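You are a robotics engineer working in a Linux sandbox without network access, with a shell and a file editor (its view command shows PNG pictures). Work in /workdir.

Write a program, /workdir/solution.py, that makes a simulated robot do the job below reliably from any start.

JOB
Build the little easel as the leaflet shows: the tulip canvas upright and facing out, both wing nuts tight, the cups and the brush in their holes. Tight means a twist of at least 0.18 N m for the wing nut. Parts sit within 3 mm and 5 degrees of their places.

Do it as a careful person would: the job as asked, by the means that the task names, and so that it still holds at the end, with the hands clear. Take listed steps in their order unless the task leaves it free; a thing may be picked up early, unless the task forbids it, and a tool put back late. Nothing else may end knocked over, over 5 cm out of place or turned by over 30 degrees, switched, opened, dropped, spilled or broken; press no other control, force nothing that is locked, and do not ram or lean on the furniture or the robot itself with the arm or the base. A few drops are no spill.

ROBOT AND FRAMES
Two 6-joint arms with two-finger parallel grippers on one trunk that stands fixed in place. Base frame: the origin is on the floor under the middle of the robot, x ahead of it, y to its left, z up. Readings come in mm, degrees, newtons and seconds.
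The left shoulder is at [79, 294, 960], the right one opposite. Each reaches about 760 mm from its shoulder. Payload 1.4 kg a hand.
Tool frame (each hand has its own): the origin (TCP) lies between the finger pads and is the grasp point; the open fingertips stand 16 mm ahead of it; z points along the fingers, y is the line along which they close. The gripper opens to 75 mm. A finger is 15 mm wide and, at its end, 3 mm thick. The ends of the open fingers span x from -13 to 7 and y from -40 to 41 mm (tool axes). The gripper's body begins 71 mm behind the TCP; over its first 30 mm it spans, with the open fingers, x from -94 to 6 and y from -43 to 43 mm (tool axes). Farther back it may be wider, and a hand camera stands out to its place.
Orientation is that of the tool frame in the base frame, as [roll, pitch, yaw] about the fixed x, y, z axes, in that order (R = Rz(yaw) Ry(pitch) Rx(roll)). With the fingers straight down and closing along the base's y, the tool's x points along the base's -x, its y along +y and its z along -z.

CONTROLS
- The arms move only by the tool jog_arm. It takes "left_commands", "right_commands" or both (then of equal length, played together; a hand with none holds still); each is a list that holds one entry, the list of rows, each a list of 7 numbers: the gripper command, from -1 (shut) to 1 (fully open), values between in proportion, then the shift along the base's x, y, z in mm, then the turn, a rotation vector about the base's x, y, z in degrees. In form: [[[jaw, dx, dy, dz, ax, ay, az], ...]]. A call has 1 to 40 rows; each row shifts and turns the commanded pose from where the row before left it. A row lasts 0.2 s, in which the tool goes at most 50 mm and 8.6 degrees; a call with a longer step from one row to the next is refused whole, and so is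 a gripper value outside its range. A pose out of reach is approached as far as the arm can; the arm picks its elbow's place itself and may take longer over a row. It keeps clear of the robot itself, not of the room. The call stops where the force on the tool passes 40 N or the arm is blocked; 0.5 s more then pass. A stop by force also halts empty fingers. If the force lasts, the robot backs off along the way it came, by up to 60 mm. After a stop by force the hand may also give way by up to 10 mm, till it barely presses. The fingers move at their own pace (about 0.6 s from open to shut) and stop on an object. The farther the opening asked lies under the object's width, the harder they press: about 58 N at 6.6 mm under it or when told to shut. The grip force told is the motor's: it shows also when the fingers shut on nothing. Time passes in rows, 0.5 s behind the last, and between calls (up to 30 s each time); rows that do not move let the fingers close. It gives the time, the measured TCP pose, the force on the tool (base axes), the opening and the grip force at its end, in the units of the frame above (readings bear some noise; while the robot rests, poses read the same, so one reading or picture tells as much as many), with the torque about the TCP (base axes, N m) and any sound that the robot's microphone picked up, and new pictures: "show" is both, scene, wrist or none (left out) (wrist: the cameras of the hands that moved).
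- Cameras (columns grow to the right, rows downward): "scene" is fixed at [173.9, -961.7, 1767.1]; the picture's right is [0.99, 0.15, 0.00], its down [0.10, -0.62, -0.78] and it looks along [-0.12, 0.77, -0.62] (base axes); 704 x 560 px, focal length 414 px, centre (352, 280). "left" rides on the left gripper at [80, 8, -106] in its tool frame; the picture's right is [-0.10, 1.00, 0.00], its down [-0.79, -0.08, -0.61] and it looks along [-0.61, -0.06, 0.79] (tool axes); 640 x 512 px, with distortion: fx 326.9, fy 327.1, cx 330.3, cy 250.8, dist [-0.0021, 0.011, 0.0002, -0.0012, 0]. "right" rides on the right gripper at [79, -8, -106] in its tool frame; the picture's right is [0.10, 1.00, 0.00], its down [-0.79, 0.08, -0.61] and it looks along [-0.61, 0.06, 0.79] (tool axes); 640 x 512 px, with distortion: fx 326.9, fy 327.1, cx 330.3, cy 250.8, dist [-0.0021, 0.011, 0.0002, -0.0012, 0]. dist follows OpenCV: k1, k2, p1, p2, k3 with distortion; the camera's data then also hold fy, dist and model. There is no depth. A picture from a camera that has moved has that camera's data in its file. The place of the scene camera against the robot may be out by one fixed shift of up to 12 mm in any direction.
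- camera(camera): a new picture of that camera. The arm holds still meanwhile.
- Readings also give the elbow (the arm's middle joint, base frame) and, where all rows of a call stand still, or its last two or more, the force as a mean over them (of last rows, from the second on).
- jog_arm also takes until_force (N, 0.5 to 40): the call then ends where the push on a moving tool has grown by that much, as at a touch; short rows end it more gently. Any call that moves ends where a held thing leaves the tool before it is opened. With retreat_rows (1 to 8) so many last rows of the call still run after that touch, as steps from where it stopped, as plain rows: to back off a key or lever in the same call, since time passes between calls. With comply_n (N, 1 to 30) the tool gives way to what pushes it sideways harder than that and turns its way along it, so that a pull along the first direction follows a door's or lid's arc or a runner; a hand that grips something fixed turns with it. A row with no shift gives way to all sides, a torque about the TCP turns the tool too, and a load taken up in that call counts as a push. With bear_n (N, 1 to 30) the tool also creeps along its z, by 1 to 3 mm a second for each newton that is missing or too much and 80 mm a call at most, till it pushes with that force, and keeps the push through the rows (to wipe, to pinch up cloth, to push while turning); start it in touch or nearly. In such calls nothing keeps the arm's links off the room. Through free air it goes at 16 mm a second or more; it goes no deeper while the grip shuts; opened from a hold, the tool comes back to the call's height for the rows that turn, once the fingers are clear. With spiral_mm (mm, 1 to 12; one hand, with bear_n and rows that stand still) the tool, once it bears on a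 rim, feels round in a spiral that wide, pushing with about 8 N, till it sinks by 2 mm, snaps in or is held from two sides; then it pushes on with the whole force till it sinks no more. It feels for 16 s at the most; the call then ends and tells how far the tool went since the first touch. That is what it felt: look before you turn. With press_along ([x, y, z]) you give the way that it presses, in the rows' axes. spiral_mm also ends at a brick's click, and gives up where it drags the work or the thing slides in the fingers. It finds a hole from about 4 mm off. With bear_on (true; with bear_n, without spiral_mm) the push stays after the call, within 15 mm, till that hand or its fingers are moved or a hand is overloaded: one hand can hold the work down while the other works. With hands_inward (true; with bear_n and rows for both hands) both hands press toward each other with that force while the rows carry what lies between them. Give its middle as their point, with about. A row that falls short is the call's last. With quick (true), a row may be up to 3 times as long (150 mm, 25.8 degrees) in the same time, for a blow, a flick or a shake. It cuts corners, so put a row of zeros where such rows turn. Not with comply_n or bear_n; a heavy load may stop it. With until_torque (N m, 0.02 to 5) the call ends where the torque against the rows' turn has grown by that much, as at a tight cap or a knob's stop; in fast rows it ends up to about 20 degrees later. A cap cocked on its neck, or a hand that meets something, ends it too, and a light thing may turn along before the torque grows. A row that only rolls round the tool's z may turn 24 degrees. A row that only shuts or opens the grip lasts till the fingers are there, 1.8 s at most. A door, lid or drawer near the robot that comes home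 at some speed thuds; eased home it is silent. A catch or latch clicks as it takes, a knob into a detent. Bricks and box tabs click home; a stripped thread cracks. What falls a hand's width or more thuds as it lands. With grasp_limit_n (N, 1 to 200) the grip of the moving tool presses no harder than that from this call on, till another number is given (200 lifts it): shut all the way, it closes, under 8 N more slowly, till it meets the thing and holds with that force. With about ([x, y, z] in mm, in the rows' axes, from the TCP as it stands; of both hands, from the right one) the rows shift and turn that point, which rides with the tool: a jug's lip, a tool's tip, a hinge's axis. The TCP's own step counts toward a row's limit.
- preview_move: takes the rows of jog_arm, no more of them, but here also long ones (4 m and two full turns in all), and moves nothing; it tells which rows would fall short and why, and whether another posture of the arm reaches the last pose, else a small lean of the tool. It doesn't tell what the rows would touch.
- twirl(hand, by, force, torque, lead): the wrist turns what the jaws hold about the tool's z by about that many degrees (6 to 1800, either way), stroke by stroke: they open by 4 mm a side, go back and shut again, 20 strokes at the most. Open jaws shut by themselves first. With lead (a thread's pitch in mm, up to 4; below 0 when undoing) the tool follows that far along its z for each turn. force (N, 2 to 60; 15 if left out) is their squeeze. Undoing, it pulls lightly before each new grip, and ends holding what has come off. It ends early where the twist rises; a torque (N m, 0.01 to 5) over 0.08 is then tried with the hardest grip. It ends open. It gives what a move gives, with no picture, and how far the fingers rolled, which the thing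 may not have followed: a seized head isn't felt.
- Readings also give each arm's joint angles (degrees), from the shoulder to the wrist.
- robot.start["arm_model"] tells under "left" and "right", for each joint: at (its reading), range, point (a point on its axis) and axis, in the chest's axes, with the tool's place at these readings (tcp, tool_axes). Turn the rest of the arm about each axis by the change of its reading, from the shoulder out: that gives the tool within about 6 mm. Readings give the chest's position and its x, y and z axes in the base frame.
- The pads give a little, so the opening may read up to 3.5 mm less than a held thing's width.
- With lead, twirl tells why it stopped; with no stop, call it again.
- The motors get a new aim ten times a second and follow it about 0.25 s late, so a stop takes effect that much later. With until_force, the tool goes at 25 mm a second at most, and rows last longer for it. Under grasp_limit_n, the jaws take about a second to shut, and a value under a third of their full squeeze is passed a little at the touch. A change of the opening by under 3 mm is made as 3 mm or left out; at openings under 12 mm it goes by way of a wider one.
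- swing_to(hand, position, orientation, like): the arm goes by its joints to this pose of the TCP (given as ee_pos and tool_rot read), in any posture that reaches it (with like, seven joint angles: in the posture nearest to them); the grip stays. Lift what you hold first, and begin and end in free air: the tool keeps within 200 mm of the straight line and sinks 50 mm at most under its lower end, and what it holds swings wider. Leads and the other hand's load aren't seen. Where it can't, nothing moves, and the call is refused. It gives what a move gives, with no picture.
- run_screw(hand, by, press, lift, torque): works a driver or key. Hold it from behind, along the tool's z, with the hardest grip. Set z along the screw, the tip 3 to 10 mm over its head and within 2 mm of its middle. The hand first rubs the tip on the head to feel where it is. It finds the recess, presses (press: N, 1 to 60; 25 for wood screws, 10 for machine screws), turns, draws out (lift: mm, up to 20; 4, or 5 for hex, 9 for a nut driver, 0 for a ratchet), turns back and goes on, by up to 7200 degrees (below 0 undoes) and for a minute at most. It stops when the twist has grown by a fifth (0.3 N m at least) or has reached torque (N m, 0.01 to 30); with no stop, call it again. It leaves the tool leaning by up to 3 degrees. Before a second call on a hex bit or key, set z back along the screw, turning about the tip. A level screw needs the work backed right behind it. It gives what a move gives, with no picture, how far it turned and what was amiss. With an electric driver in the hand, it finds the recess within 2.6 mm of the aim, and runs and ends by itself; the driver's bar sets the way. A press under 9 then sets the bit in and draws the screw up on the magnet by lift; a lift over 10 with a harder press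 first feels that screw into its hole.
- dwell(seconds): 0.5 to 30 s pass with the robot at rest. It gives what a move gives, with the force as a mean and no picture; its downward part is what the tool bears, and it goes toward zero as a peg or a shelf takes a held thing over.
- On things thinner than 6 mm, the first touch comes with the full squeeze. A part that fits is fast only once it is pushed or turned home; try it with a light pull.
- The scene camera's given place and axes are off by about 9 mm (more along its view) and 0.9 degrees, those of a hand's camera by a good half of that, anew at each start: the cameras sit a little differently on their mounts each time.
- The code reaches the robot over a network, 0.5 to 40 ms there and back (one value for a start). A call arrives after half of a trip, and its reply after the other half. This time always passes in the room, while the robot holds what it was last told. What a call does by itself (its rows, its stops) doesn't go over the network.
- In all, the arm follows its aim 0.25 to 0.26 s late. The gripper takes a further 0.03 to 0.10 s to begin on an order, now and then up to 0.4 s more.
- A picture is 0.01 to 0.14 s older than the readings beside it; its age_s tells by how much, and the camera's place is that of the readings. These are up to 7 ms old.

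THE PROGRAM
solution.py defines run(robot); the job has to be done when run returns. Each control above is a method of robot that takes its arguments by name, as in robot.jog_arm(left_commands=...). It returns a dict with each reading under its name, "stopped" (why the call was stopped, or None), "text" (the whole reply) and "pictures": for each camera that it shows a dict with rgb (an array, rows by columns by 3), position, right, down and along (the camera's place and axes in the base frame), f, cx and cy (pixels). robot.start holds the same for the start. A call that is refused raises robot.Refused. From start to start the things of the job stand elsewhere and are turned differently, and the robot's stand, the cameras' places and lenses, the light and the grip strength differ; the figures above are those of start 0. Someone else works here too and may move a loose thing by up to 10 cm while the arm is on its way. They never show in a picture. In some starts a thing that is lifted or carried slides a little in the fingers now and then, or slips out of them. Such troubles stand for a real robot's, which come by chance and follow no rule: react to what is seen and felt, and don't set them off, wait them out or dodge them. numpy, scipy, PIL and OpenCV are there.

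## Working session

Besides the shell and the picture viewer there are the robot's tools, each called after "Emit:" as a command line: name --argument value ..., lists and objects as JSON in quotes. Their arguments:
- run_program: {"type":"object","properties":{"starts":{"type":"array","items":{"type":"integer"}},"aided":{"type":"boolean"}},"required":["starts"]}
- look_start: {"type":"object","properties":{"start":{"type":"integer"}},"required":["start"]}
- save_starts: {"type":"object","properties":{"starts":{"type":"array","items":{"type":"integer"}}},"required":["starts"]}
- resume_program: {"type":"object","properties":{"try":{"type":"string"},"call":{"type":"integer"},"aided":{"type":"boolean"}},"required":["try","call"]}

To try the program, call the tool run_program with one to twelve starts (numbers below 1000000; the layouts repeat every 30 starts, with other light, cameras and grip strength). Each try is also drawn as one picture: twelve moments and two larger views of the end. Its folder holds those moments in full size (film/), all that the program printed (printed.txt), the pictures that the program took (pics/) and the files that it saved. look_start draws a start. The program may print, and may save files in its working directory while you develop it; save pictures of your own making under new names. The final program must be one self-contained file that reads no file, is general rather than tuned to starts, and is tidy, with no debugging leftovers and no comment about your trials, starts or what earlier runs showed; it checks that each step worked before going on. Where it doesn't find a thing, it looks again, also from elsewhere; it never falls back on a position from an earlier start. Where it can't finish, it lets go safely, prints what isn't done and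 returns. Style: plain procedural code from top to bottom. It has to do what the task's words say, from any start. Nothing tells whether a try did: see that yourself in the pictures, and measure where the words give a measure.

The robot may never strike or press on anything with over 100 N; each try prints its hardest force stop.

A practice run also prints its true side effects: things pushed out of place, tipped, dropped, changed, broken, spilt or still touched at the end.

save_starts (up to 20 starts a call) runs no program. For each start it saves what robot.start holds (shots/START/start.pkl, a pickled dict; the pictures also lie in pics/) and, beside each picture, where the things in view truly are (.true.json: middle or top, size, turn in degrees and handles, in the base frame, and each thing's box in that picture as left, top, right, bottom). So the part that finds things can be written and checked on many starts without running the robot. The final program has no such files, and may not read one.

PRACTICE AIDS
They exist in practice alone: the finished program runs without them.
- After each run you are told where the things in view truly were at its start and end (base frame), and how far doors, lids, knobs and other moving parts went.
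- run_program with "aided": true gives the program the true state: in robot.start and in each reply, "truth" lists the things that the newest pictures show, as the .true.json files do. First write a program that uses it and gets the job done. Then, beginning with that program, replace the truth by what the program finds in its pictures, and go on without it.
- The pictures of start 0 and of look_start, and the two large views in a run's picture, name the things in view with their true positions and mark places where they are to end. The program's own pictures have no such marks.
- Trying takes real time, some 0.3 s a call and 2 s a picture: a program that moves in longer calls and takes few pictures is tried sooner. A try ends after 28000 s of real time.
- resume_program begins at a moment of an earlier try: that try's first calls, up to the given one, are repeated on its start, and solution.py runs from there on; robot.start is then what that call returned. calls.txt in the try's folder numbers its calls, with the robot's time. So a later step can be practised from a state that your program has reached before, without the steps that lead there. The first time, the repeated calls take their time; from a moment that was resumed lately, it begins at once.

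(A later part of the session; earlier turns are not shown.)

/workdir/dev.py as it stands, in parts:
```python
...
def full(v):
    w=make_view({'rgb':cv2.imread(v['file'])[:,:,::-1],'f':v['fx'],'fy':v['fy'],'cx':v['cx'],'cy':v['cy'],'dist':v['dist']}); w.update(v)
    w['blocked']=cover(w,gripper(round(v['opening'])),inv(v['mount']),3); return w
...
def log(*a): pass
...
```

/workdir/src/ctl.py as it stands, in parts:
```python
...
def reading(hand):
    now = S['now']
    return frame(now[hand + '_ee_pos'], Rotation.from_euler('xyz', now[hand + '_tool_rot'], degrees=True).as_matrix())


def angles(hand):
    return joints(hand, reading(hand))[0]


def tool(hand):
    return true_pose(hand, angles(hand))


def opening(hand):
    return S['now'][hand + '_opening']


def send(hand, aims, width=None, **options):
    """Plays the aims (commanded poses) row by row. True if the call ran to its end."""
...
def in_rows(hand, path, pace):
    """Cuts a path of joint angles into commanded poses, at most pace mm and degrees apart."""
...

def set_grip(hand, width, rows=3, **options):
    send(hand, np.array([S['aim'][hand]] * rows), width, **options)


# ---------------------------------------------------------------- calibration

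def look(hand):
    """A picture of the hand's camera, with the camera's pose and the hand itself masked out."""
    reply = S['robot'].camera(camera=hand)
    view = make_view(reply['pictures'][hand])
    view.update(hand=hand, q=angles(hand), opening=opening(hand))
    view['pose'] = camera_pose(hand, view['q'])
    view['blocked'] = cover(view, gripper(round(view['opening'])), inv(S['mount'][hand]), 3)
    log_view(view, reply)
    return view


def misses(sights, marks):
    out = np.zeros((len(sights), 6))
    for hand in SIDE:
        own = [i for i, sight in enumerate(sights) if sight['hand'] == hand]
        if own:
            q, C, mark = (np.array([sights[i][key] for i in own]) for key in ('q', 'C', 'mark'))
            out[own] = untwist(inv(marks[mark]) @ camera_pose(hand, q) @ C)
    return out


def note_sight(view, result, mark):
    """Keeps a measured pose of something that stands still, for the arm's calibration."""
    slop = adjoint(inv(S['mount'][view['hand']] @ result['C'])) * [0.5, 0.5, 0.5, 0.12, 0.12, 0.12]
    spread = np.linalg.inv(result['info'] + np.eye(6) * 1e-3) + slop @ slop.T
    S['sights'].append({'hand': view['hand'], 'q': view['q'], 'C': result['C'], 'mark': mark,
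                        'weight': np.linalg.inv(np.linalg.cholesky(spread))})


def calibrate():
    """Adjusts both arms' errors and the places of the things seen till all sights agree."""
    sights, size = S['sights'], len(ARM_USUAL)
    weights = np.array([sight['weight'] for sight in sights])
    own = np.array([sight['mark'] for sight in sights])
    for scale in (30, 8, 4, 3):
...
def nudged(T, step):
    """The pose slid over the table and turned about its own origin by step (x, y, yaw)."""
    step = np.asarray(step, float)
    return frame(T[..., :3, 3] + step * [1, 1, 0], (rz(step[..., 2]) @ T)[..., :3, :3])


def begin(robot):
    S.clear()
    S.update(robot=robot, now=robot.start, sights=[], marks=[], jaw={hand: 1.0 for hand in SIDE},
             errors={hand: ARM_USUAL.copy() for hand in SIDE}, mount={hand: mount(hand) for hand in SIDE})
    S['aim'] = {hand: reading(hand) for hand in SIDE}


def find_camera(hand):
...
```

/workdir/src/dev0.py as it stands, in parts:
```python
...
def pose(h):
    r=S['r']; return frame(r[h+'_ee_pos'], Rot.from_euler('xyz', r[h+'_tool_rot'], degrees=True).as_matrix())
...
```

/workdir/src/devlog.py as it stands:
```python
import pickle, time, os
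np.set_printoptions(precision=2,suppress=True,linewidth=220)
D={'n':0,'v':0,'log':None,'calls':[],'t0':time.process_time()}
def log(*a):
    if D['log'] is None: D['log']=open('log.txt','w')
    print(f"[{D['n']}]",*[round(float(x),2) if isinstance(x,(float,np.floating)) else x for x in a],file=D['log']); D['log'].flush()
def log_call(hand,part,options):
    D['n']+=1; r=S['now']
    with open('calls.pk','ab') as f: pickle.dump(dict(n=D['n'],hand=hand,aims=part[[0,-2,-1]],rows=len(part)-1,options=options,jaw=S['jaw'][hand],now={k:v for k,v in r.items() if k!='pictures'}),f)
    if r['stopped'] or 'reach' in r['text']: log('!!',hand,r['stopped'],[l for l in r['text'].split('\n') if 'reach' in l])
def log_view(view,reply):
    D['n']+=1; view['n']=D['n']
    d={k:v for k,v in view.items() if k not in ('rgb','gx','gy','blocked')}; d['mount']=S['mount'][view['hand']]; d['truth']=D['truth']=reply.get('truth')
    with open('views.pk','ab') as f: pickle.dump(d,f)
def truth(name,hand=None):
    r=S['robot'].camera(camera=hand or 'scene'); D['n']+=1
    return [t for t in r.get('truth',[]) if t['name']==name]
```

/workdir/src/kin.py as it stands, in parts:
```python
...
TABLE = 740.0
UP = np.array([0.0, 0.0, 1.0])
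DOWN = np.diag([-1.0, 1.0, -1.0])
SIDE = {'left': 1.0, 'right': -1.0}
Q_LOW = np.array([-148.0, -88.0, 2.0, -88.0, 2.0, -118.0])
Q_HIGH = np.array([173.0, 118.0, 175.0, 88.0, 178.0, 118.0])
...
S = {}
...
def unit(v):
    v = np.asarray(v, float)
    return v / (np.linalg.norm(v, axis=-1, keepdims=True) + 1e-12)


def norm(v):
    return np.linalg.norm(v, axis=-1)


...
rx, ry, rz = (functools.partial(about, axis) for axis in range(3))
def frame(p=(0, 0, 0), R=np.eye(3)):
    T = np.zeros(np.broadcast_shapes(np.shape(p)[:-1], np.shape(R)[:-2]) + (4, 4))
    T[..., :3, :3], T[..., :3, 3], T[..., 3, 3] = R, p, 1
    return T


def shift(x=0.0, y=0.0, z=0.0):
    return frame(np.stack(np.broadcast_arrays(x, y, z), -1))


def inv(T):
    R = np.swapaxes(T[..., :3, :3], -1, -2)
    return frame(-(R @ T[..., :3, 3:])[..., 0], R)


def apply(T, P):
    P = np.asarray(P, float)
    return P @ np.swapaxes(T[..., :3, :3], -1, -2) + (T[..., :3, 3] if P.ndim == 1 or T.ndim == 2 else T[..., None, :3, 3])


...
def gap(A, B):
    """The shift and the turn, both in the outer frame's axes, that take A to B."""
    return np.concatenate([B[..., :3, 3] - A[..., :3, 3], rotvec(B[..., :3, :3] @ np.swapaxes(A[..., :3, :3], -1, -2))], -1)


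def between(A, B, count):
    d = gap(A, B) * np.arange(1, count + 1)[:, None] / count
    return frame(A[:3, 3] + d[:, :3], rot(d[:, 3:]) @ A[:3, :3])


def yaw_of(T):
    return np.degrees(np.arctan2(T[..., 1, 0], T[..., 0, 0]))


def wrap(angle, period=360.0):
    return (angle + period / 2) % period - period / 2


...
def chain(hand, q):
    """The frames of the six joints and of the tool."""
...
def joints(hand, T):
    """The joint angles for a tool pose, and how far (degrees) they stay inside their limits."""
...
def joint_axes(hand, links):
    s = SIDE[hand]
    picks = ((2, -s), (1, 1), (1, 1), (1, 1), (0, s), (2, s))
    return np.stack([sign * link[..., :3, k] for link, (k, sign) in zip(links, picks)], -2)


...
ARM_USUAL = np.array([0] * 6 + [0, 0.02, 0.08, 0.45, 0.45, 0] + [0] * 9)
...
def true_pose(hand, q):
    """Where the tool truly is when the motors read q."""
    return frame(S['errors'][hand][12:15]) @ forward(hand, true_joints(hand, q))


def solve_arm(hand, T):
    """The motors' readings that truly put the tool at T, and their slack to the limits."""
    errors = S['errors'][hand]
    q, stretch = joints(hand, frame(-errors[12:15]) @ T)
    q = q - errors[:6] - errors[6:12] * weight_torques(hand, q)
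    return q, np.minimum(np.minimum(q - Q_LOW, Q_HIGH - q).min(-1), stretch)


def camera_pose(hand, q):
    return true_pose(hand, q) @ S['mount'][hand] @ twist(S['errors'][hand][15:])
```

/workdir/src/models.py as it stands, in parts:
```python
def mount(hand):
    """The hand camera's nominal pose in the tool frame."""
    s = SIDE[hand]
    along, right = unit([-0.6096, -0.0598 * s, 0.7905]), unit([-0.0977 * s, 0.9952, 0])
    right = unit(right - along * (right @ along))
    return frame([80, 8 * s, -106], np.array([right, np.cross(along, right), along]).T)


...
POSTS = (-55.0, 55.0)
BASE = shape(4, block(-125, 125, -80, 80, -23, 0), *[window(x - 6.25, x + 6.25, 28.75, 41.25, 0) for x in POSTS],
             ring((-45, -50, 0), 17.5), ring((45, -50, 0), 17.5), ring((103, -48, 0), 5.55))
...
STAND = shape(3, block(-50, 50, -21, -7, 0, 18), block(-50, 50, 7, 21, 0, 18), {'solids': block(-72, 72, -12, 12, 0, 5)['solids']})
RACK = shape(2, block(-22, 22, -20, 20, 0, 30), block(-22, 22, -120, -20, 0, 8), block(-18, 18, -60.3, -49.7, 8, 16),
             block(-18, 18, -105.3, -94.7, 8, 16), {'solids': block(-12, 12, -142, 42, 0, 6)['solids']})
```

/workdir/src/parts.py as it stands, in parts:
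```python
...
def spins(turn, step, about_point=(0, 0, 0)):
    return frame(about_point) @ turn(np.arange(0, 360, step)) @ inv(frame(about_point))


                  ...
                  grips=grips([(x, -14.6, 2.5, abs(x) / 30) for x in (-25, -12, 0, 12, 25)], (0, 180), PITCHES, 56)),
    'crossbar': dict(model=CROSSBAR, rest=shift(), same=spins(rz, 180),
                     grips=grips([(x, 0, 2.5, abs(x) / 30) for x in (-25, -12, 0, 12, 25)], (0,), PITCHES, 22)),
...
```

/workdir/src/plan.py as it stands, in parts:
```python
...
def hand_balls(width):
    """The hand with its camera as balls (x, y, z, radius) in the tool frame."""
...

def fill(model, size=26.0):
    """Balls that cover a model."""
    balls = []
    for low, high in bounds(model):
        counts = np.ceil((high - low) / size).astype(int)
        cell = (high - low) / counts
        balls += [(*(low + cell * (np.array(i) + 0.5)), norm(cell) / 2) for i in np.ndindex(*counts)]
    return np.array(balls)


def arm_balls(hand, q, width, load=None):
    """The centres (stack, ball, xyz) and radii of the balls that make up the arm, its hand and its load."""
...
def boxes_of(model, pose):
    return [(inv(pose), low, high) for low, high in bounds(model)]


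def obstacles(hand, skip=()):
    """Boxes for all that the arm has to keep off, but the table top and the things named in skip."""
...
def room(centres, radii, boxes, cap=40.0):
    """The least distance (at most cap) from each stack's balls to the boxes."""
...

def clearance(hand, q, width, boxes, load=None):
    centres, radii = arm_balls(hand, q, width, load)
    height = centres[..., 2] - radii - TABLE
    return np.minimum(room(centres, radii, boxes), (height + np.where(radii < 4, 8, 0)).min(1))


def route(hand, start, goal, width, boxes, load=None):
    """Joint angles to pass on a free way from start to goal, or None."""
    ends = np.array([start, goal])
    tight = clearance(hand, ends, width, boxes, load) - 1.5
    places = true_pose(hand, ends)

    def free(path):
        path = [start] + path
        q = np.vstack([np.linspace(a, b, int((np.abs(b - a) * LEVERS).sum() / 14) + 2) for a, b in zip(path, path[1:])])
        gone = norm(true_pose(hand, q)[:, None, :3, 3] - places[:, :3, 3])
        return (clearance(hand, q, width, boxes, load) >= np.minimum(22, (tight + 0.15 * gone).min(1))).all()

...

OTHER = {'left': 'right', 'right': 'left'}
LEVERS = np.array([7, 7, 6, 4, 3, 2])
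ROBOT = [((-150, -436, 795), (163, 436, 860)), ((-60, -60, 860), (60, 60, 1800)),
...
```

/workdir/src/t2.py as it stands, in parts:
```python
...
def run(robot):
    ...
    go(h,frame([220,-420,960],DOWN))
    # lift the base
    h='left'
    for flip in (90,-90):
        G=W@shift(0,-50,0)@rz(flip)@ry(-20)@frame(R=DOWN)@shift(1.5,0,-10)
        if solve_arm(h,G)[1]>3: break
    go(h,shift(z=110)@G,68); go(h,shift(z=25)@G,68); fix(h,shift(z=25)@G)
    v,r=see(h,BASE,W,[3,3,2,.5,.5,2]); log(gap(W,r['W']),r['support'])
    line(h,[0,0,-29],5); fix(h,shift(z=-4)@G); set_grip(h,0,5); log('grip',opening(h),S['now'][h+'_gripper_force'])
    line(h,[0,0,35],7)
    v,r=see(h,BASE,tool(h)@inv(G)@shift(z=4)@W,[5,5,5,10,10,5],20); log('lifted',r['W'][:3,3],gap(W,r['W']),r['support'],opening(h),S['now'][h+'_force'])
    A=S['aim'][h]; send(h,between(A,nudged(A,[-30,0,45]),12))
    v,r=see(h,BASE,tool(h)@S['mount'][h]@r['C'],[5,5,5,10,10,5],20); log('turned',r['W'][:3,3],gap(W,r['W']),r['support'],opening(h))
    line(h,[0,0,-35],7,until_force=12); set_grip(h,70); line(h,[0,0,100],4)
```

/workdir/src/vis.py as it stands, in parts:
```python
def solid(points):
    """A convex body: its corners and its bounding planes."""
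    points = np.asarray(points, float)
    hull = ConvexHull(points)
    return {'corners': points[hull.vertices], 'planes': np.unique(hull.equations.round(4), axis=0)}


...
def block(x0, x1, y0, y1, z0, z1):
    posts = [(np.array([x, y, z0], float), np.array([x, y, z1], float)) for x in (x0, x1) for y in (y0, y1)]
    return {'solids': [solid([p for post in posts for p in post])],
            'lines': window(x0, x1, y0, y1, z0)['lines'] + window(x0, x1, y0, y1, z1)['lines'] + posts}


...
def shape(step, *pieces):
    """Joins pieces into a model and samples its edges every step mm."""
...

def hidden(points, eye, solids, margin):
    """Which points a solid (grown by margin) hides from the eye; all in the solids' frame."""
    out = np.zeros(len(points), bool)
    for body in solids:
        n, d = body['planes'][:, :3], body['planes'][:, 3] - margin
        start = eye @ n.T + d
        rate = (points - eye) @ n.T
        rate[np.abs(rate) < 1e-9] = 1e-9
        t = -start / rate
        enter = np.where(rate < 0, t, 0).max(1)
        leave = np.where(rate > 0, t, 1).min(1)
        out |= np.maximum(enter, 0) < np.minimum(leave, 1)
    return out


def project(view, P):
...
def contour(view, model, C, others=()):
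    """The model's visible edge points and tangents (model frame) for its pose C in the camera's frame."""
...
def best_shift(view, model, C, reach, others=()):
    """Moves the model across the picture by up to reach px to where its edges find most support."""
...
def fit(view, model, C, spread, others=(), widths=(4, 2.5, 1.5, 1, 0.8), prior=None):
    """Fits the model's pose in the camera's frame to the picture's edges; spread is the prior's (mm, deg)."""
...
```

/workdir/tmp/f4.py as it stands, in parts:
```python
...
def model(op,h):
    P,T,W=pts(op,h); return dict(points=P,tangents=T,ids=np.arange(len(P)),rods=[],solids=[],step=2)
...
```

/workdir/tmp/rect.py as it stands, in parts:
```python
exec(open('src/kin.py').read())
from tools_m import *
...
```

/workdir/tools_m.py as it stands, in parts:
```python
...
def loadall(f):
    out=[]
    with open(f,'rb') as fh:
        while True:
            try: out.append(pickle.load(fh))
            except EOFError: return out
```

View /workdir/runs/010_start2/film.png

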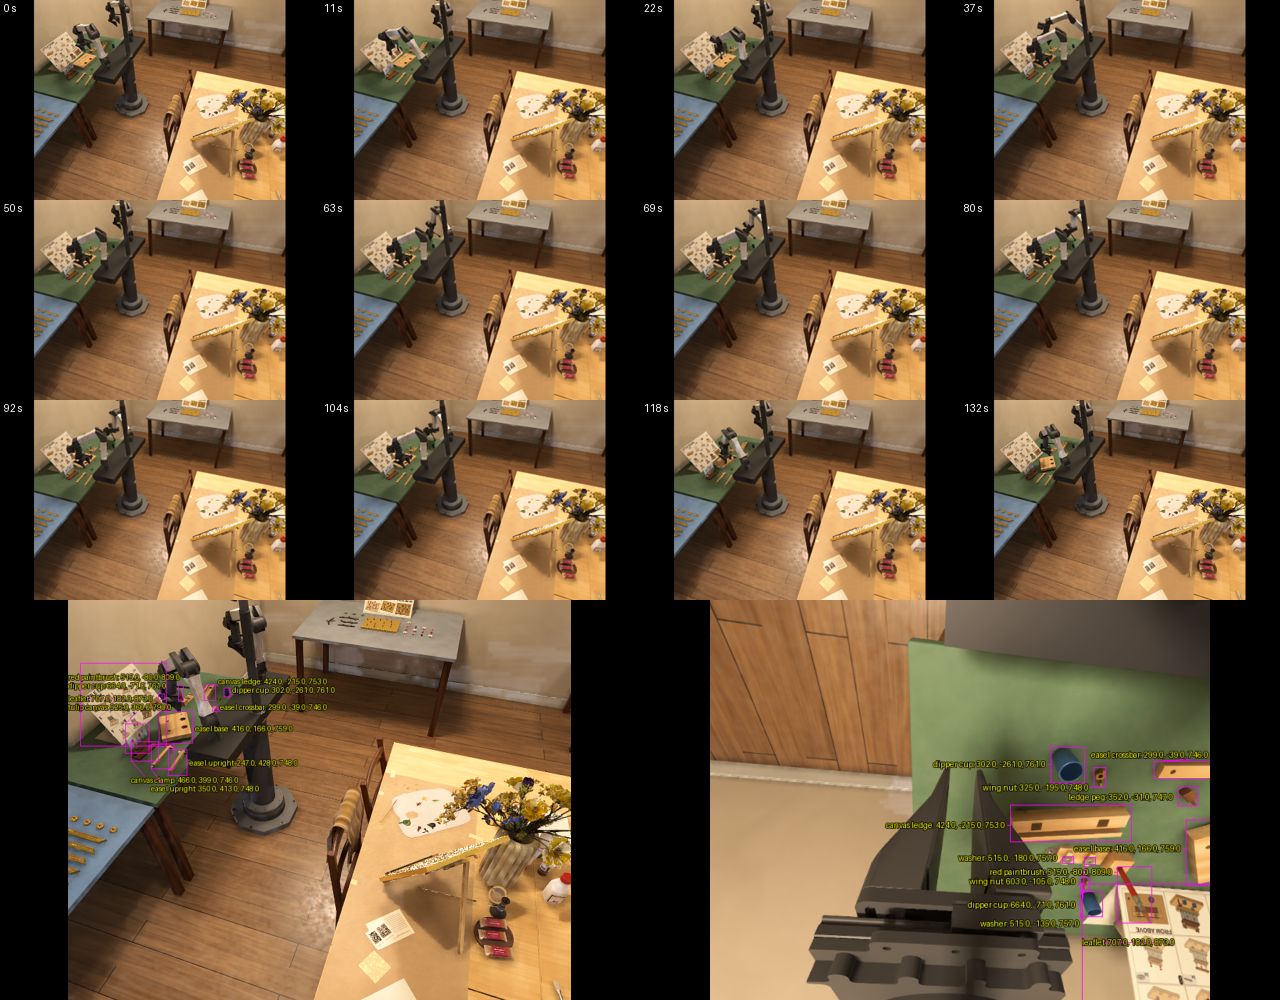

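```bash
cd /workdir
python3 - <<'EOF'
import re
s=open('src/vis.py').read()
s=s.replace('''def hidden(points, eye''','''def joined(*members):
    """One model made of (model, pose) pairs."""
    return {'points': np.vstack([apply(T, model['points']) for model, T in members]),
            'tangents': np.vstack([model['tangents'] @ T[:3, :3].T for model, T in members]),
            'ids': np.concatenate([model['ids'] + 100 * k for k, (model, T) in enumerate(members)]), 'step': 2,
            'solids': [solid(apply(T, body['corners'])) for model, T in members for body in model['solids']],
            'rods': [(apply(T, a), apply(T, b), radius) for model, T in members for a, b, radius in model['rods']]}


def hidden(points, eye''')
open('src/vis.py','w').write(s)
s=open('src/ctl.py').read()
s=s.replace('''def set_grip(hand, width, rows=3, **options):
    send(hand, np.array([S['aim'][hand]] * rows), width, **options)
''','''def set_grip(hand, width, rows=3, **options):
    send(hand, np.array([S['aim'][hand]] * rows), width, **options)


def commanded(hand):
    return joints(hand, S['aim'][hand])[0]


def note_lag(hand):
    """Learns, in free air, how far the soft joints stay behind their command."""
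    S['lag'][hand] = np.clip(commanded(hand) - angles(hand), -3, 3)


def leverage(hand, q, point):
    """For each joint, the shift (m) of a point of the tool and its turn, per radian."""
    links = chain(hand, q)
    axes = joint_axes(hand, links)
    arms = apply(links[6], point)[..., None, :] - np.stack([link[..., :3, 3] for link in links[:6]], -2)
    return np.concatenate([np.cross(axes, arms) / 1000, axes], -1)


def drive(hand, poses, push=(0, 0, 0), point=(0, 0, 0), pace=(30, 6), **options):
    """Takes the tool through true poses, commanding it so far beyond them that its point pushes with push (N)."""
    q = solve_arm(hand, np.asarray(poses))[0]
    q = q + S['lag'][hand] + leverage(hand, q, point)[..., :3] @ np.asarray(push, float) / STIFFNESS
    S['goal'][hand] = poses[-1]
    return send(hand, in_rows(hand, np.clip(q, Q_LOW + 0.5, Q_HIGH - 0.5), pace), **options)


def glide(hand, T, step=12.0, **options):
    """Goes straight to T, in rows of step mm at most."""
    way = gap(S['goal'][hand], T)
    count = int(max(norm(way[:3]) / step, norm(way[3:]) / 5)) + 1
    return drive(hand, between(S['goal'][hand], T, count), **options)


def off_by(hand, T, point):
    return apply(tool(hand), point) - apply(T, point)


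def settle(hand, T, point=(0, 0, 0), within=0.5, way=UP, tries=6):
    """Goes to T through free air and corrects till the point is within so many mm, three times that along the way."""
    for attempt in range(tries):
        glide(hand, T)
        note_lag(hand)
        off = off_by(hand, T, point)
        if norm(off - way * (off @ way) * 2 / 3) < within:
            break
    log('  settle', attempt + 1, off)


def felt(hand, point):
    """The force (N) and torque (N m) that the tool's point puts on what it touches."""
    q = angles(hand)
    return np.linalg.lstsq(leverage(hand, q, point), (commanded(hand) - q - S['lag'][hand]) * STIFFNESS, rcond=None)[0]
''')
s=s.replace('''    S['aim'] = {hand: reading(hand) for hand in SIDE}
''','''    S.update(aim={hand: reading(hand) for hand in SIDE}, goal={hand: tool(hand) for hand in SIDE},
             lag={hand: np.zeros(6) for hand in SIDE}, things={}, placed={}, held=None)
''')
open('src/ctl.py','w').write(s)
s=open('src/kin.py').read()
s=s.replace("WRIST =","STIFFNESS = np.array([1.4, 1.4, 1.4, 0.175, 0.175, 0.175])\nWRIST =").replace("Q_LOW =","OTHER = {'left': 'right', 'right': 'left'}\nQ_LOW =")
open('src/kin.py','w').write(s)
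s=open('src/plan.py').read()
s=s.replace("OTHER = {'left': 'right', 'right': 'left'}\n","")
s=s.replace('''def clearance(hand, q, width, boxes, load=None):
    centres, radii = arm_balls(hand, q, width, load)
    height = centres[..., 2] - radii - TABLE
''','''def clearance(hand, q, width, boxes, load=None, floor=TABLE):
    centres, radii = arm_balls(hand, q, width, load)
    height = centres[..., 2] - radii - floor
''').replace("clearance(hand, ends, width, boxes, load) - 1.5","clearance(hand, ends, width, boxes, load, TABLE + 35) - 1.5").replace("(clearance(hand, q, width, boxes, load) >=","(clearance(hand, q, width, boxes, load, TABLE + 35) >=")
s=s.replace("def fill(model, size=26.0)","def fill(model, size=17.0)")
open('src/plan.py','w').write(s)
EOF
cat > src/work.py <<'EOF'


# ---------------------------------------------------------------- going places

class Trouble(Exception):
    """A step did not work out; the text says how."""


def load_of(hand):
    held = S['held']
    if held is None or held['hand'] != hand:
        return None
    balls = fill(held['model'])
    return np.column_stack([apply(held['pose'], balls[:, :3]), balls[:, 3]])


def travel(hand, T, width=None):
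    """Takes the tool to T on a way that is free of all that is known."""
    goal = solve_arm(hand, T)[0]
    load = load_of(hand)
    path = route(hand, angles(hand), goal, max(opening(hand), width or 0), obstacles(hand), load)
    if path is None:
        raise Trouble('no free way for the ' + hand + ' arm')
    S['goal'][hand] = T
    path = np.clip(np.array(path) + S['lag'][hand], Q_LOW + 0.5, Q_HIGH - 0.5)
    aims = in_rows(hand, path, (42, 7.5) if load is None else (30, 6))
    if len(aims) > 1:
        aims = np.concatenate([aims[:-1], between(aims[-2], aims[-1], 6)[[2, 4, 5]]])
    if not send(hand, aims, width):
        S['goal'][hand] = tool(hand)
        raise Trouble('the ' + hand + ' arm was stopped on its way')
    note_lag(hand)


def posture(hand, x, y, z, yaw, pitch):
    """A tool pose given for the left hand, mirrored for the right one."""
    return shift(x, SIDE[hand] * y, z) @ rz(SIDE[hand] * yaw) @ ry(-pitch) @ frame(R=DOWN)


def park(hand):
    T = posture(hand, 250, 480, 1000, 30, 10)
    if norm(gap(tool(hand), T)[:3]) > 30:
        travel(hand, T, 75)


def effort(hand, poses, width, boxes, least=2.0):
    """How awkward it is to pass through poses (stations, candidates, 4, 4); infinite where it can't be done."""
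    q, slack = solve_arm(hand, poses)
    slack = slack.min(0)
    cost = np.full(len(slack), np.inf)
    for some in np.array_split(np.nonzero(slack > 3)[0], len(slack) // 3000 + 1):
        if len(some):
            free = clearance(hand, q[:, some].reshape(-1, 6), width, boxes).reshape(len(q), -1).min(0)
            cost[some] = np.where(free > least, 8 / (slack[some] - 1) + 5 / np.maximum(free, 1), np.inf)
    return cost


# ---------------------------------------------------------------- looking closely

def firmness(pose, shifts, turns):
    """A prior in a model's own frame, from spreads along and about the axes that its pose is given in."""
    R = np.kron(np.eye(2), pose[:3, :3])
    return R.T @ np.diag(1 / np.square([*shifts, *turns])) @ R


def in_front(view, name):
    """The other things, as they might hide this one in the view."""
    others = [(thing['model'], inv(view['pose']) @ thing['pose']) for key, thing in S['things'].items() if key != name]
    if S['held'] and S['held']['name'] != name:
        others.append((S['held']['model'], inv(view['pose']) @ tool(S['held']['hand']) @ S['held']['pose']))
    return others


def sight(view, name, reach=0, slack=4.0):
    """Fits a thing that rests on the table to the view, near where it was last seen."""
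    thing, others = S['things'][name], in_front(view, name)
    prior = inv(view['pose']) @ thing['pose']
    start = best_shift(view, thing['model'], prior, reach, others) if reach else prior
    hold = firmness(thing['pose'], (slack, slack, 1.0), (0.3, 0.3, slack))
    result = fit(view, thing['model'], start, hold, others, (6, 4, 2.5, 1.5, 1, 0.8) if reach else (2.5, 1.5, 1, 0.8), prior)
    result['pose'] = view['pose'] @ result['C']
    log_fit(view, name, thing['model'], result, others, gap(thing['pose'], result['pose']))
    return result


def sight_held(view, reach=0):
    """Fits the held part's pose in the hand."""
    held = S['held']
    to_camera = inv(view['pose']) @ true_pose(view['hand'], view['q'])
    others, prior = in_front(view, held['name']), to_camera @ held['pose']
    start = best_shift(view, held['model'], prior, reach, others) if reach else prior
    hold = firmness(held['pose'], (2, 0.6, 2), (1, 3, 1))
    result = fit(view, held['model'], start, hold, others, (6, 4, 2.5, 1.5, 1, 0.8) if reach else (2.5, 1.5, 1, 0.8), prior)
    result['pose'] = inv(to_camera) @ result['C']
    log_fit(view, 'held ' + held['name'], held['model'], result, others, gap(held['pose'], result['pose']))
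    return result


def lookouts(hand, point, distance, count=400):
    """Tool poses, in free air and within reach, from which the hand's camera sees the point."""
    chance = np.random.default_rng(len(S['sights']))
    heading = np.degrees(np.arctan2(point[1] - 300 * SIDE[hand], point[0] - 60))
    turn = rz(heading + chance.uniform(-110, 110, count)) @ ry(chance.uniform(-45, 20, count)) @ rx(chance.uniform(-30, 30, count))
    poses = frame(point) @ turn @ frame(R=DOWN) @ shift(0.37 * distance - 80, 0, 106 - 0.93 * distance)
    return poses[np.isfinite(effort(hand, poses[None], 75, obstacles(hand), 25)) & (poses[:, 2, 3] > TABLE + 80)]


def study_base(hand, count):
    """Looks at the base from postures unlike those before, which teaches the arm's errors."""
    for _ in range(count):
        poses = lookouts(hand, S['things']['base']['pose'][:3, 3], 250)
        if len(poses) == 0:
            return
        before = np.array([np.zeros(6)] + [s['q'] for s in S['sights'] if s['hand'] == hand])
        travel(hand, poses[norm(solve_arm(hand, poses)[0][:, None] - before).min(1).argmax()], 75)
        view = look(hand)
        result = fit(view, BASE, best_shift(view, BASE, inv(view['pose']) @ S['marks'][-1], 25), [15, 15, 15, 4, 4, 4],
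                     in_front(view, 'base'), (6, 4, 2.5, 1.5, 1, 0.8))
        log_fit(view, 'study', BASE, result, (), gap(S['marks'][-1], view['pose'] @ result['C']))
        if result['support'] > 0.75 and result['count'] > 100:
            note_sight(view, result, len(S['marks']) - 1)
            calibrate()
            S['things']['base']['pose'] = S['marks'][-1]


# ---------------------------------------------------------------- choosing a grip

def grip_poses(kind):
    return np.array([grip['pose'] for grip in KINDS[kind]['grips']])


def wide(kind):
    """The opening with which the fingers come down on a part."""
    return min(KINDS[kind]['grips'][0]['width'] + 16, 68 if kind == 'base' else 75)


def pick_costs(hand, name, poses, askew=0.0):
    """For each pose of the part and each grip: the least cost of taking it so, and the tool's pose for that."""
    kind = S['things'][name]['kind']
    G, same = grip_poses(kind), KINDS[kind]['same']
    T = poses[:, None, None] @ same[:, None] @ G
    pads = apply(T, PAD[:3, 3])
    T = frame(pads) @ rz(askew) @ frame(-pads) @ T
    lifts = shift(z=np.array([0, 20, HOVER]))
    cost = effort(hand, lifts[:, None] @ T.reshape(-1, 4, 4), wide(kind), obstacles(hand, [name])).reshape(T.shape[:3])
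    cost[T[..., 2, 2] > -0.3] = np.inf
    best = cost.argmin(1)
    index = np.arange(len(poses))[:, None], best, np.arange(len(G))
    return cost[index], T[index]


def place_costs(hand, step):
    """For each grip: the least cost of putting the part in its place with it, and the part's goal in the base for that."""
    kind = step['kind']
    G, width = grip_poses(kind), KINDS[kind]['grips'][0]['width']
    goals = step['goal'] @ (spins(rz, 15) if kind == 'nut' else KINDS[kind]['same'])
    stations = [shift(z=3) if kind == 'washer' else np.eye(4)] + [frame(step['out'] * step['lead'] * f) for f in (0.3, 0.6, 1)]
    stations = S['things']['base']['pose'] @ np.array(stations + [frame(step['hover'])])
    T = stations[:, None, None] @ goals[:, None] @ G
    cost = effort(hand, T.reshape(len(stations), -1, 4, 4), min(width + 8, 75), obstacles(hand, [step['name']])).reshape(T.shape[1:3])
    return cost.min(0), goals[cost.argmin(0)]


def own_costs(kind):
    """The grips' own costs; infinite for those in which the hand would meet the part itself."""
    balls = np.vstack([hand_balls(round(wide(kind))), [87, 0, -115, 24]])
    free = room(apply(grip_poses(kind), balls[:, :3]), balls[:, 3], boxes_of(KINDS[kind]['model'], np.eye(4)))
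    return np.array([grip['cost'] for grip in KINDS[kind]['grips']]) + np.where(free > 2, 0, np.inf)


HOVER = 45.0


# ---------------------------------------------------------------- taking and putting

def retreat(hand, distance=HOVER):
    """Draws the open hand straight back to where it has most room."""
    T, boxes = tool(hand), obstacles(hand)
    ways = unit([UP, UP - T[:3, 2], -T[:3, 2], -T[:3, 2] * [1, 1, 0.2]])
    q, slack = solve_arm(hand, frame(ways * np.linspace(0.15, 1, 6)[:, None, None] * distance) @ T)
    free = clearance(hand, q.reshape(-1, 6), opening(hand), boxes).reshape(6, -1)
    score = np.minimum(free.min(0), 3) * 10 + free[-1] + 10 * np.minimum(slack.min(0), 0)
    S['goal'][hand] = T
    glide(hand, frame(ways[score.argmax()] * distance) @ T, 8)
    note_lag(hand)


def pick(hand, name, T, grip):
    """Takes the part with the tool at T, after a close look at it."""
    thing = S['things'][name]
    kind = KINDS[thing['kind']]
    park(OTHER[hand])
    travel(hand, shift(z=HOVER) @ T, 75)
    result = sight(look(hand), name, 14)
    if result['support'] < 0.6:
        raise Trouble('the ' + name + ' is not where it was')
    slid = gap(thing['pose'], result['pose'])
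    T = nudged(thing['pose'], [*slid[:2], slid[5]]) @ inv(thing['pose']) @ T
    T = shift(z=slid[2]) @ T
    thing['pose'] = nudged(thing['pose'], [*slid[:2], slid[5]])
    glide(hand, shift(z=22) @ T, width=wide(thing['kind']))
    note_lag(hand)
    settle(hand, shift(z=6) @ T, PAD[:3, 3], 1.2, tries=3)
    settle(hand, T, PAD[:3, 3], 0.8, tries=2)
    set_grip(hand, 0, 2, grasp_limit_n=kind.get('force', 200))
    log('gripped', name, opening(hand), S['now'][hand + '_gripper_force'], off_by(hand, T, PAD[:3, 3]))
    if not -4.5 < opening(hand) - grip['width'] < 2:
        set_grip(hand, wide(thing['kind']))
        retreat(hand)
        raise Trouble('the fingers missed the ' + name)
    S['held'] = dict(S['things'].pop(name), name=name, hand=hand, pose=inv(grip['pose']), width=opening(hand))
    glide(hand, shift(z=HOVER) @ T, 8)
    note_lag(hand)
    result = sight_held(look(hand), 6)
    if result['support'] > 0.6:
        S['held']['pose'] = result['pose']


def let_go(hand):
    held = S['held']
    set_grip(hand, min(held['width'] + 10, 75))
    S['held'] = None
    return held


def lowest(model, pose):
    return min(apply(pose, body['corners'])[:, 2].min() for body in model['solids'])


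def put_down(hand, pose):
    """Sets the held part down on the table at pose."""
    T = pose @ inv(S['held']['pose'])
    travel(hand, shift(z=HOVER) @ T)
    settle(hand, shift(z=6) @ T, PAD[:3, 3], 1.5, tries=2)
    glide(hand, shift(z=-1) @ T, 3)
    held = let_go(hand)
    S['things'][held['name']] = {'kind': held['kind'], 'model': held['model'], 'pose': pose}
    retreat(hand)


def line_up(hand, step, goal, offset):
    """Holds the part at offset from its goal, looks at it and at the easel, and gives the tool's pose at the goal."""
    base, held = S['things']['base'], S['held']
    view = look(hand)
    part = sight_held(view, 4)
    if part['support'] > 0.5:
        held['pose'] = part['pose']
    easel = sight(view, 'base', 6, 2.0)
    if easel['support'] < 0.5:
        raise Trouble('the easel is not where it was')
    return easel['pose'] @ goal @ inv(held['pose'])


def insert(hand, step, goal):
    """Brings the held part to its place in the easel and pushes it home."""
    base, held, lead = S['things']['base'], S['held'], step['lead']
    out = base['pose'][:3, :3] @ step['out']
    T = base['pose'] @ goal @ inv(held['pose'])
    travel(hand, frame(base['pose'][:3, :3] @ step['hover']) @ T)
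    T = line_up(hand, step, goal, None)
    tip = apply(held['pose'], step['tip'])
    settle(hand, frame(out * (lead + 7)) @ T, tip, 1.0, out, 3)
    T = line_up(hand, step, goal, None)
    tip = apply(held['pose'], step['tip'])
    settle(hand, frame(out * (lead + 4)) @ T, tip, 0.6, out, 2)
    settle(hand, frame(out * (lead + 2.5)) @ T, tip, 0.35, out)
    checkpoint()
    glide(hand, frame(out * max(lead - 5, -1)) @ T, 1.5)
    log('entered?', off_by(hand, T, tip), lead, felt(hand, tip))
    if off_by(hand, T, tip) @ out > lead - 2.2 and lead > 3:
        across = np.linalg.svd(out[None])[2][1:]
        a = np.linspace(0, 1, 37)[1:]
        spiral = np.stack([np.cos(a * 6 * np.pi), np.sin(a * 6 * np.pi)], 1) * (1 + 5 * a[:, None]) @ across
        drive(hand, frame(out * (lead - 5) + np.vstack([spiral, np.zeros((3, 3))])) @ T, -out * 0.7, tip)
        log('spiral', off_by(hand, T, tip), lead, felt(hand, tip))
    off = off_by(hand, T, tip)
    if off @ out > lead - 2.2 and lead > 3:
        look(hand)
        raise Trouble('the ' + held['name'] + ' did not go in')
    T = frame(off - out * (off @ out)) @ T
    glide(hand, frame(-out * 1.0) @ T, 5)
    log('home?', off_by(hand, T, tip), felt(hand, tip))
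    for force in step['force']:
        drive(hand, [T] * 3, -out * force, tip, (4, 2))
        log('pushed', force, off_by(hand, T, tip), gap(T, tool(hand))[3:], felt(hand, tip), S['now'][hand + '_force'])
    drive(hand, [tool(hand)] * 2, pace=(5, 2))
    log('eased', off_by(hand, T, tip), felt(hand, tip))


def add_to_easel(name, model, goal):
    S['placed'][name] = (model, goal)
    S['things']['base']['model'] = joined((BASE, np.eye(4)), *S['placed'].values())


def step(kind, place, lead, hover, tip=(0, 0, 0), out=UP, force=(2, 5)):
    return dict(kind=kind, goal=shift(*place), lead=lead, hover=np.array(hover, float), tip=tip, out=np.array(out, float), force=force)


STEPS = ([step('upright', (x, 35, 0), 18, (0, 0, 48), (0, 0, -18)) for x in POSTS]
         + [step('peg', (x, 27.2, 22), 20, (0, -42, 18), (0, 20, 0), (0, -1, 0), (1.5, 3)) for x in POSTS]
         + [step('ledge', (0, 35, 29), 131, (0, 0, 178)), step('canvas', (0, 16.3, 42), 13, (0, -22, 42)),
            step('clamp', (0, 35, 132), 28, (0, 0, 75)), step('crossbar', (0, 35, 160), 23, (0, 0, 48))]
         + [step('washer', (x, 35, 175), 8, (0, 0, 33), force=()) for x in POSTS]
         + [step('nut', (x, 35, 174), 9, (0, 0, 34)) for x in POSTS]
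         + [step('cup', (x, -50, -16), 16, (0, 0, 45)) for x in (-45, 45)] + [step('brush', (103, -48, -16), 16, (0, 0, 45))])
EOF
cat >> src/devlog.py <<'EOF'
def log_fit(view,name,model,result,others,delta):
    log('  fit',name,'n',result['count'],'sup',result['support'],delta)
    pts=contour(view,model,result['C'],others)[0]
    with open('fits.pk','ab') as f: pickle.dump(dict(n=view['n'],name=name,uv=project(view,apply(result['C'],pts)),C=result['C'],support=result['support']),f)
def checkpoint(**extra):
    with open('state_%d.pk'%D['n'],'wb') as f: pickle.dump(({k:v for k,v in S.items() if k not in('robot','now','views')},{k:v for k,v in S['now'].items() if k!='pictures'},extra),f)
def restore(robot,path):
    s,now,extra=pickle.load(open(path,'rb')); S.clear(); S.update(s); S['robot']=robot; S['now']=now; D['n']=int(path.split('_')[-1][:-3]); return extra
def log_truth(name=None):
    kinds={'base':'base','upright':'upright','peg':'peg','ledge':'canvas ledge','canvas':'tulip','clamp':'clamp','crossbar':'crossbar','washer':'washer','nut':'nut','cup':'cup','brush':'brush'}
    tr=D.get('truth') or []; b=[t for t in tr if t['name']=='easel base']
    if b: D['base']=shift(*b[0]['centre'])@shift(z=13)@rz(b[0]['yaw'])
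    if 'base' not in D: return
    for t in tr:
        if name is None or kinds[name.split()[0]] in t['name']:
            p=apply(inv(D['base']),t['centre'])
            if abs(p[0])<130 and abs(p[1])<85: log('  TRUTH',t['name'],p,'yaw',wrap(t['yaw']-yaw_of(D['base'])),'tilt',t['tilt'],t['foot_top_z'])
EOF
cat > src/dev2.py <<'EOF'
TRUE={'easel base':('base',(0,0,-13)),'easel upright':('upright',(0,0,82.5)),'ledge peg':('peg',(0,-1,0)),'canvas ledge':('ledge',(0,-10.25,13)),'tulip canvas':('canvas',(0,0,45)),
'canvas clamp':('clamp',(0,-14.6,6)),'easel crossbar':('crossbar',(0,0,6)),'washer':('washer',(0,0,1)),'wing nut':('nut',(0,0,8)),'dipper cup':('cup',(0,0,21)),'red paintbrush':('brush',(0,0,65))}
def things_from_truth(tr):
    out={}
    for t in tr:
        if t['name'] not in TRUE: continue
        kind,c=TRUE[t['name']]; P=shift(*t['centre'])@rz(t['yaw'])@(ry(90) if kind=='upright' else np.eye(4))@inv(frame(c))
        name=kind if kind not in('upright','peg','washer','nut','cup') else kind+(' 2' if kind+' 1' in out else ' 1')
        out[name]=dict(kind=kind,model=KINDS[kind]['model'],pose=P)
    b,c=out['brush']['pose'][:3,3],out['canvas']['pose'][:3,3]
    out['rack']=dict(kind='rack',model=RACK,pose=shift(b[0],b[1],TABLE)); out['stand']=dict(kind='stand',model=STAND,pose=shift(c[0],c[1],TABLE)@rz(-90))
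    out['leaflet']=dict(kind='leaflet',model=shape(10,block(-5,100,-230,230,0,80),block(40,200,-230,230,80,170),block(90,200,-230,230,170,270)),pose=shift(b[0]+105,b[1]+230,TABLE))
    S['table']=(b[0]-348,b[1]-400,b[1]+800)
    return out
SURVEY = [(400, 370, 1020, 5, 25), (300, 330, 1000, 0, 0), (300, 200, 990, -90, 0), (330, 110, 1000, -80, 22), (400, 110, 1020, -15, 25), (310, 100, 990, -20, 0)]
def survey_truth():
    tr={}; views=[]
    for t in S['robot'].start['truth']: tr[t['name'],tuple(t['centre'])]=t
    park('right')
    for h in SIDE:
        park(h); find_camera(h)
        for p in SURVEY:
            travel(h,posture(h,*p)); views.append(look(h))
            for t in D['truth']: tr[t['name'],tuple(t['centre'])]=t
        park(h)
    S['things']=things_from_truth(tr.values()); S['marks']=[S['things']['base']['pose']]; log(list(S['things']))
    for rnd in range(2):
        S['sights']=[]
        for v in views:
            v['pose']=camera_pose(v['hand'],v['q']); C=inv(v['pose'])@S['marks'][0]
            if rnd==0: C=best_shift(v,BASE,C,45)
            r=fit(v,BASE,C,[30,30,30,8,8,8],widths=(8,6,4,2.5,1.5,1,.8))
            if r['support']>.75 and r['count']>100: note_sight(v,r,0)
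        calibrate()
    for h in SIDE: study_base(h,3); park(h)
    d=S['marks'][0]@inv(things_from_truth(tr.values())['base']['pose']); log('frame',gap(things_from_truth(tr.values())['base']['pose'],S['marks'][0]))
    for n,t in S['things'].items():
        if n!='base': t['pose']=d@t['pose']
EOF
cat > tmp/w3.py <<'EOF'
exec(open('dev.py').read())
for f in ('work','dev2'): exec(compile(open(f'src/{f}.py').read(),f'src/{f}.py','exec'))
import time
def layout(k):
    T={}
    for f in glob.glob(f'/workdir/shots/{k}/pics/*.true.json'):
        for t in json.load(open(f))['things']: T[(t['name'],tuple(t['centre']))]=t
    for d in glob.glob('runs/012_start*'):
        if int(d.split('start')[1])%30==k:
            T={}
            for v in loadall(d+'/views.pk'):
                for t in v['truth']: T[(t['name'],tuple(t['centre']))]=t
    S.clear(); S.update(errors={h:ARM_USUAL.copy() for h in SIDE},mount={h:mount(h) for h in SIDE},placed={},held=None,sights=[])
    S['now']={}
    for h in SIDE:
        P=posture(h,250,480,1000,30,10); S['now'].update({h+'_ee_pos':P[:3,3],h+'_tool_rot':Rotation.from_matrix(P[:3,:3]).as_euler('xyz',degrees=True),h+'_opening':75})
    S['things']=things_from_truth(T.values())
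def descr(kind,i):
    G=KINDS[kind]['grips'][i]['pose']; L=KINDS[kind]['rest']@G
    return '%s p%d y%d'%(apply(L,PAD[:3,3]).round(0).astype(int).tolist(),round(np.degrees(np.arcsin(L[2,0]*-1))),round(wrap(yaw_of(L)+180)))
if __name__=='__main__':
  for k in map(int,sys.argv[1:]):
    layout(k); print('layout',k)
    for st in STEPS:
        kind=st['kind']; best=(np.inf,); t0=time.time(); own=own_costs(kind); info=[]
        for name in [n for n,t in S['things'].items() if t['kind']==kind]:
            st['name']=name
            for h in SIDE:
                a=pick_costs(h,name,S['things'][name]['pose'][None])[0][0]; b,goals=place_costs(h,st); c=a+b+own; i=c.argmin()
                info.append('%d/%d'%(np.isfinite(a+own).sum(),np.isfinite(b+own).sum()))
                if c[i]<best[0] or len(best)==1: best=(c[i],name,h,descr(kind,i),round(a[i],1),round(b[i],1))
        print(' ',round(best[0],1),*best[1:],info,round(time.time()-t0,1)); S['things'].pop(best[1]); add_to_easel(best[1],KINDS[kind]['model'],st['goal'])
EOF
python3 tmp/w3.py 11 28
```

```text
layout 11
  1.5 upright 1 left [70, 0, 9] p-24 y0 0.6 0.6 ['54/18', '5/8', '0/18', '0/8'] 0.1
  inf upright 2 left [45, 0, 9] p-32 y0 inf inf ['0/0', '0/8'] 0.0
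  inf peg 1 left [0, -13, 9] p-32 y90 inf inf ['3/3', '0/3', '4/3', '2/3'] 0.1
  inf peg 2 left [0, -13, 9] p-32 y90 inf inf ['4/3', '2/3'] 0.0
  4.7 ledge right [70, -10, 15] p51 y-180 1.0 0.6 ['14/3', '136/1'] 0.1
  1.3 canvas left [0, 0, 81] p20 y0 0.5 0.7 ['150/12', '0/10'] 0.0
  2.5 clamp left [0, -15, 11] p20 y0 1.4 0.9 ['83/43', '0/18'] 0.0
  inf crossbar left [-25, 0, 9] p-32 y0 inf 2.0 ['0/42', '0/16'] 0.0
  3.4 washer 2 right [0, 0, 7] p38 y0 1.0 2.0 ['0/7', '7/1', '0/7', '7/1'] 0.1
  2.8 washer 1 right [0, 0, 7] p38 y0 1.1 1.3 ['0/5', '7/4'] 0.1
  inf nut 1 left [0, 0, 9] p-32 y0 inf inf ['2/0', '2/0', '0/0', '0/0'] 0.1
  inf nut 2 left [0, 0, 9] p-32 y0 inf inf ['0/0', '0/0'] 0.1
  1.3 cup 1 left [0, 0, 34] p38 y0 0.3 0.8 ['9/8', '11/6', '2/8', '5/6'] 0.5
  1.8 cup 2 right [0, 0, 31] p-8 y0 0.6 0.9 ['2/6', '5/8'] 0.3
  0.7 brush right [0, 0, 68] p38 y0 0.3 0.4 ['4/11', '11/11'] 0.2
layout 28
  2.7 upright 1 left [95, 0, 9] p-32 y0 0.7 1.2 ['57/5', '0/8', '0/5', '0/8'] 0.1
  inf upright 2 left [45, 0, 9] p-32 y0 inf inf ['0/0', '0/3'] 0.0
  inf peg 1 left [0, -13, 9] p-32 y90 1.3 inf ['4/3', '5/3', '0/3', '0/3'] 0.1
  inf peg 2 left [0, -13, 9] p-32 y90 inf inf ['0/3', '0/3'] 0.0
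  4.7 ledge right [70, -10, 15] p51 y-180 1.0 0.7 ['29/1', '126/1'] 0.1
  1.5 canvas left [0, 0, 81] p20 y0 0.6 0.7 ['127/12', '0/4'] 0.1
  2.0 clamp left [0, -15, 9] p-16 y-180 0.7 1.1 ['81/49', '0/10'] 0.0
  2.4 crossbar left [0, 0, 11] p30 y0 0.9 1.0 ['39/45', '31/8'] 0.0
  3.7 washer 1 left [0, 0, 7] p38 y0 1.9 1.4 ['1/7', '7/0', '1/7', '7/0'] 0.1
  3.2 washer 2 right [0, 0, 7] p38 y0 1.2 1.5 ['1/5', '7/2'] 0.1
  inf nut 1 left [0, 0, 9] p-32 y0 inf inf ['0/0', '0/0', '8/0', '4/0'] 0.1
  inf nut 2 left [0, 0, 9] p-32 y0 inf inf ['8/0', '4/0'] 0.0
  1.5 cup 1 left [0, 0, 34] p38 y0 0.4 0.8 ['4/8', '11/6', '10/8', '10/6'] 0.4
  1.7 cup 2 left [0, 0, 34] p45 y0 0.5 0.7 ['10/6', '10/8'] 0.2
  0.6 brush right [0, 0, 68] p38 y0 0.3 0.3 ['7/11', '11/11'] 0.2
```

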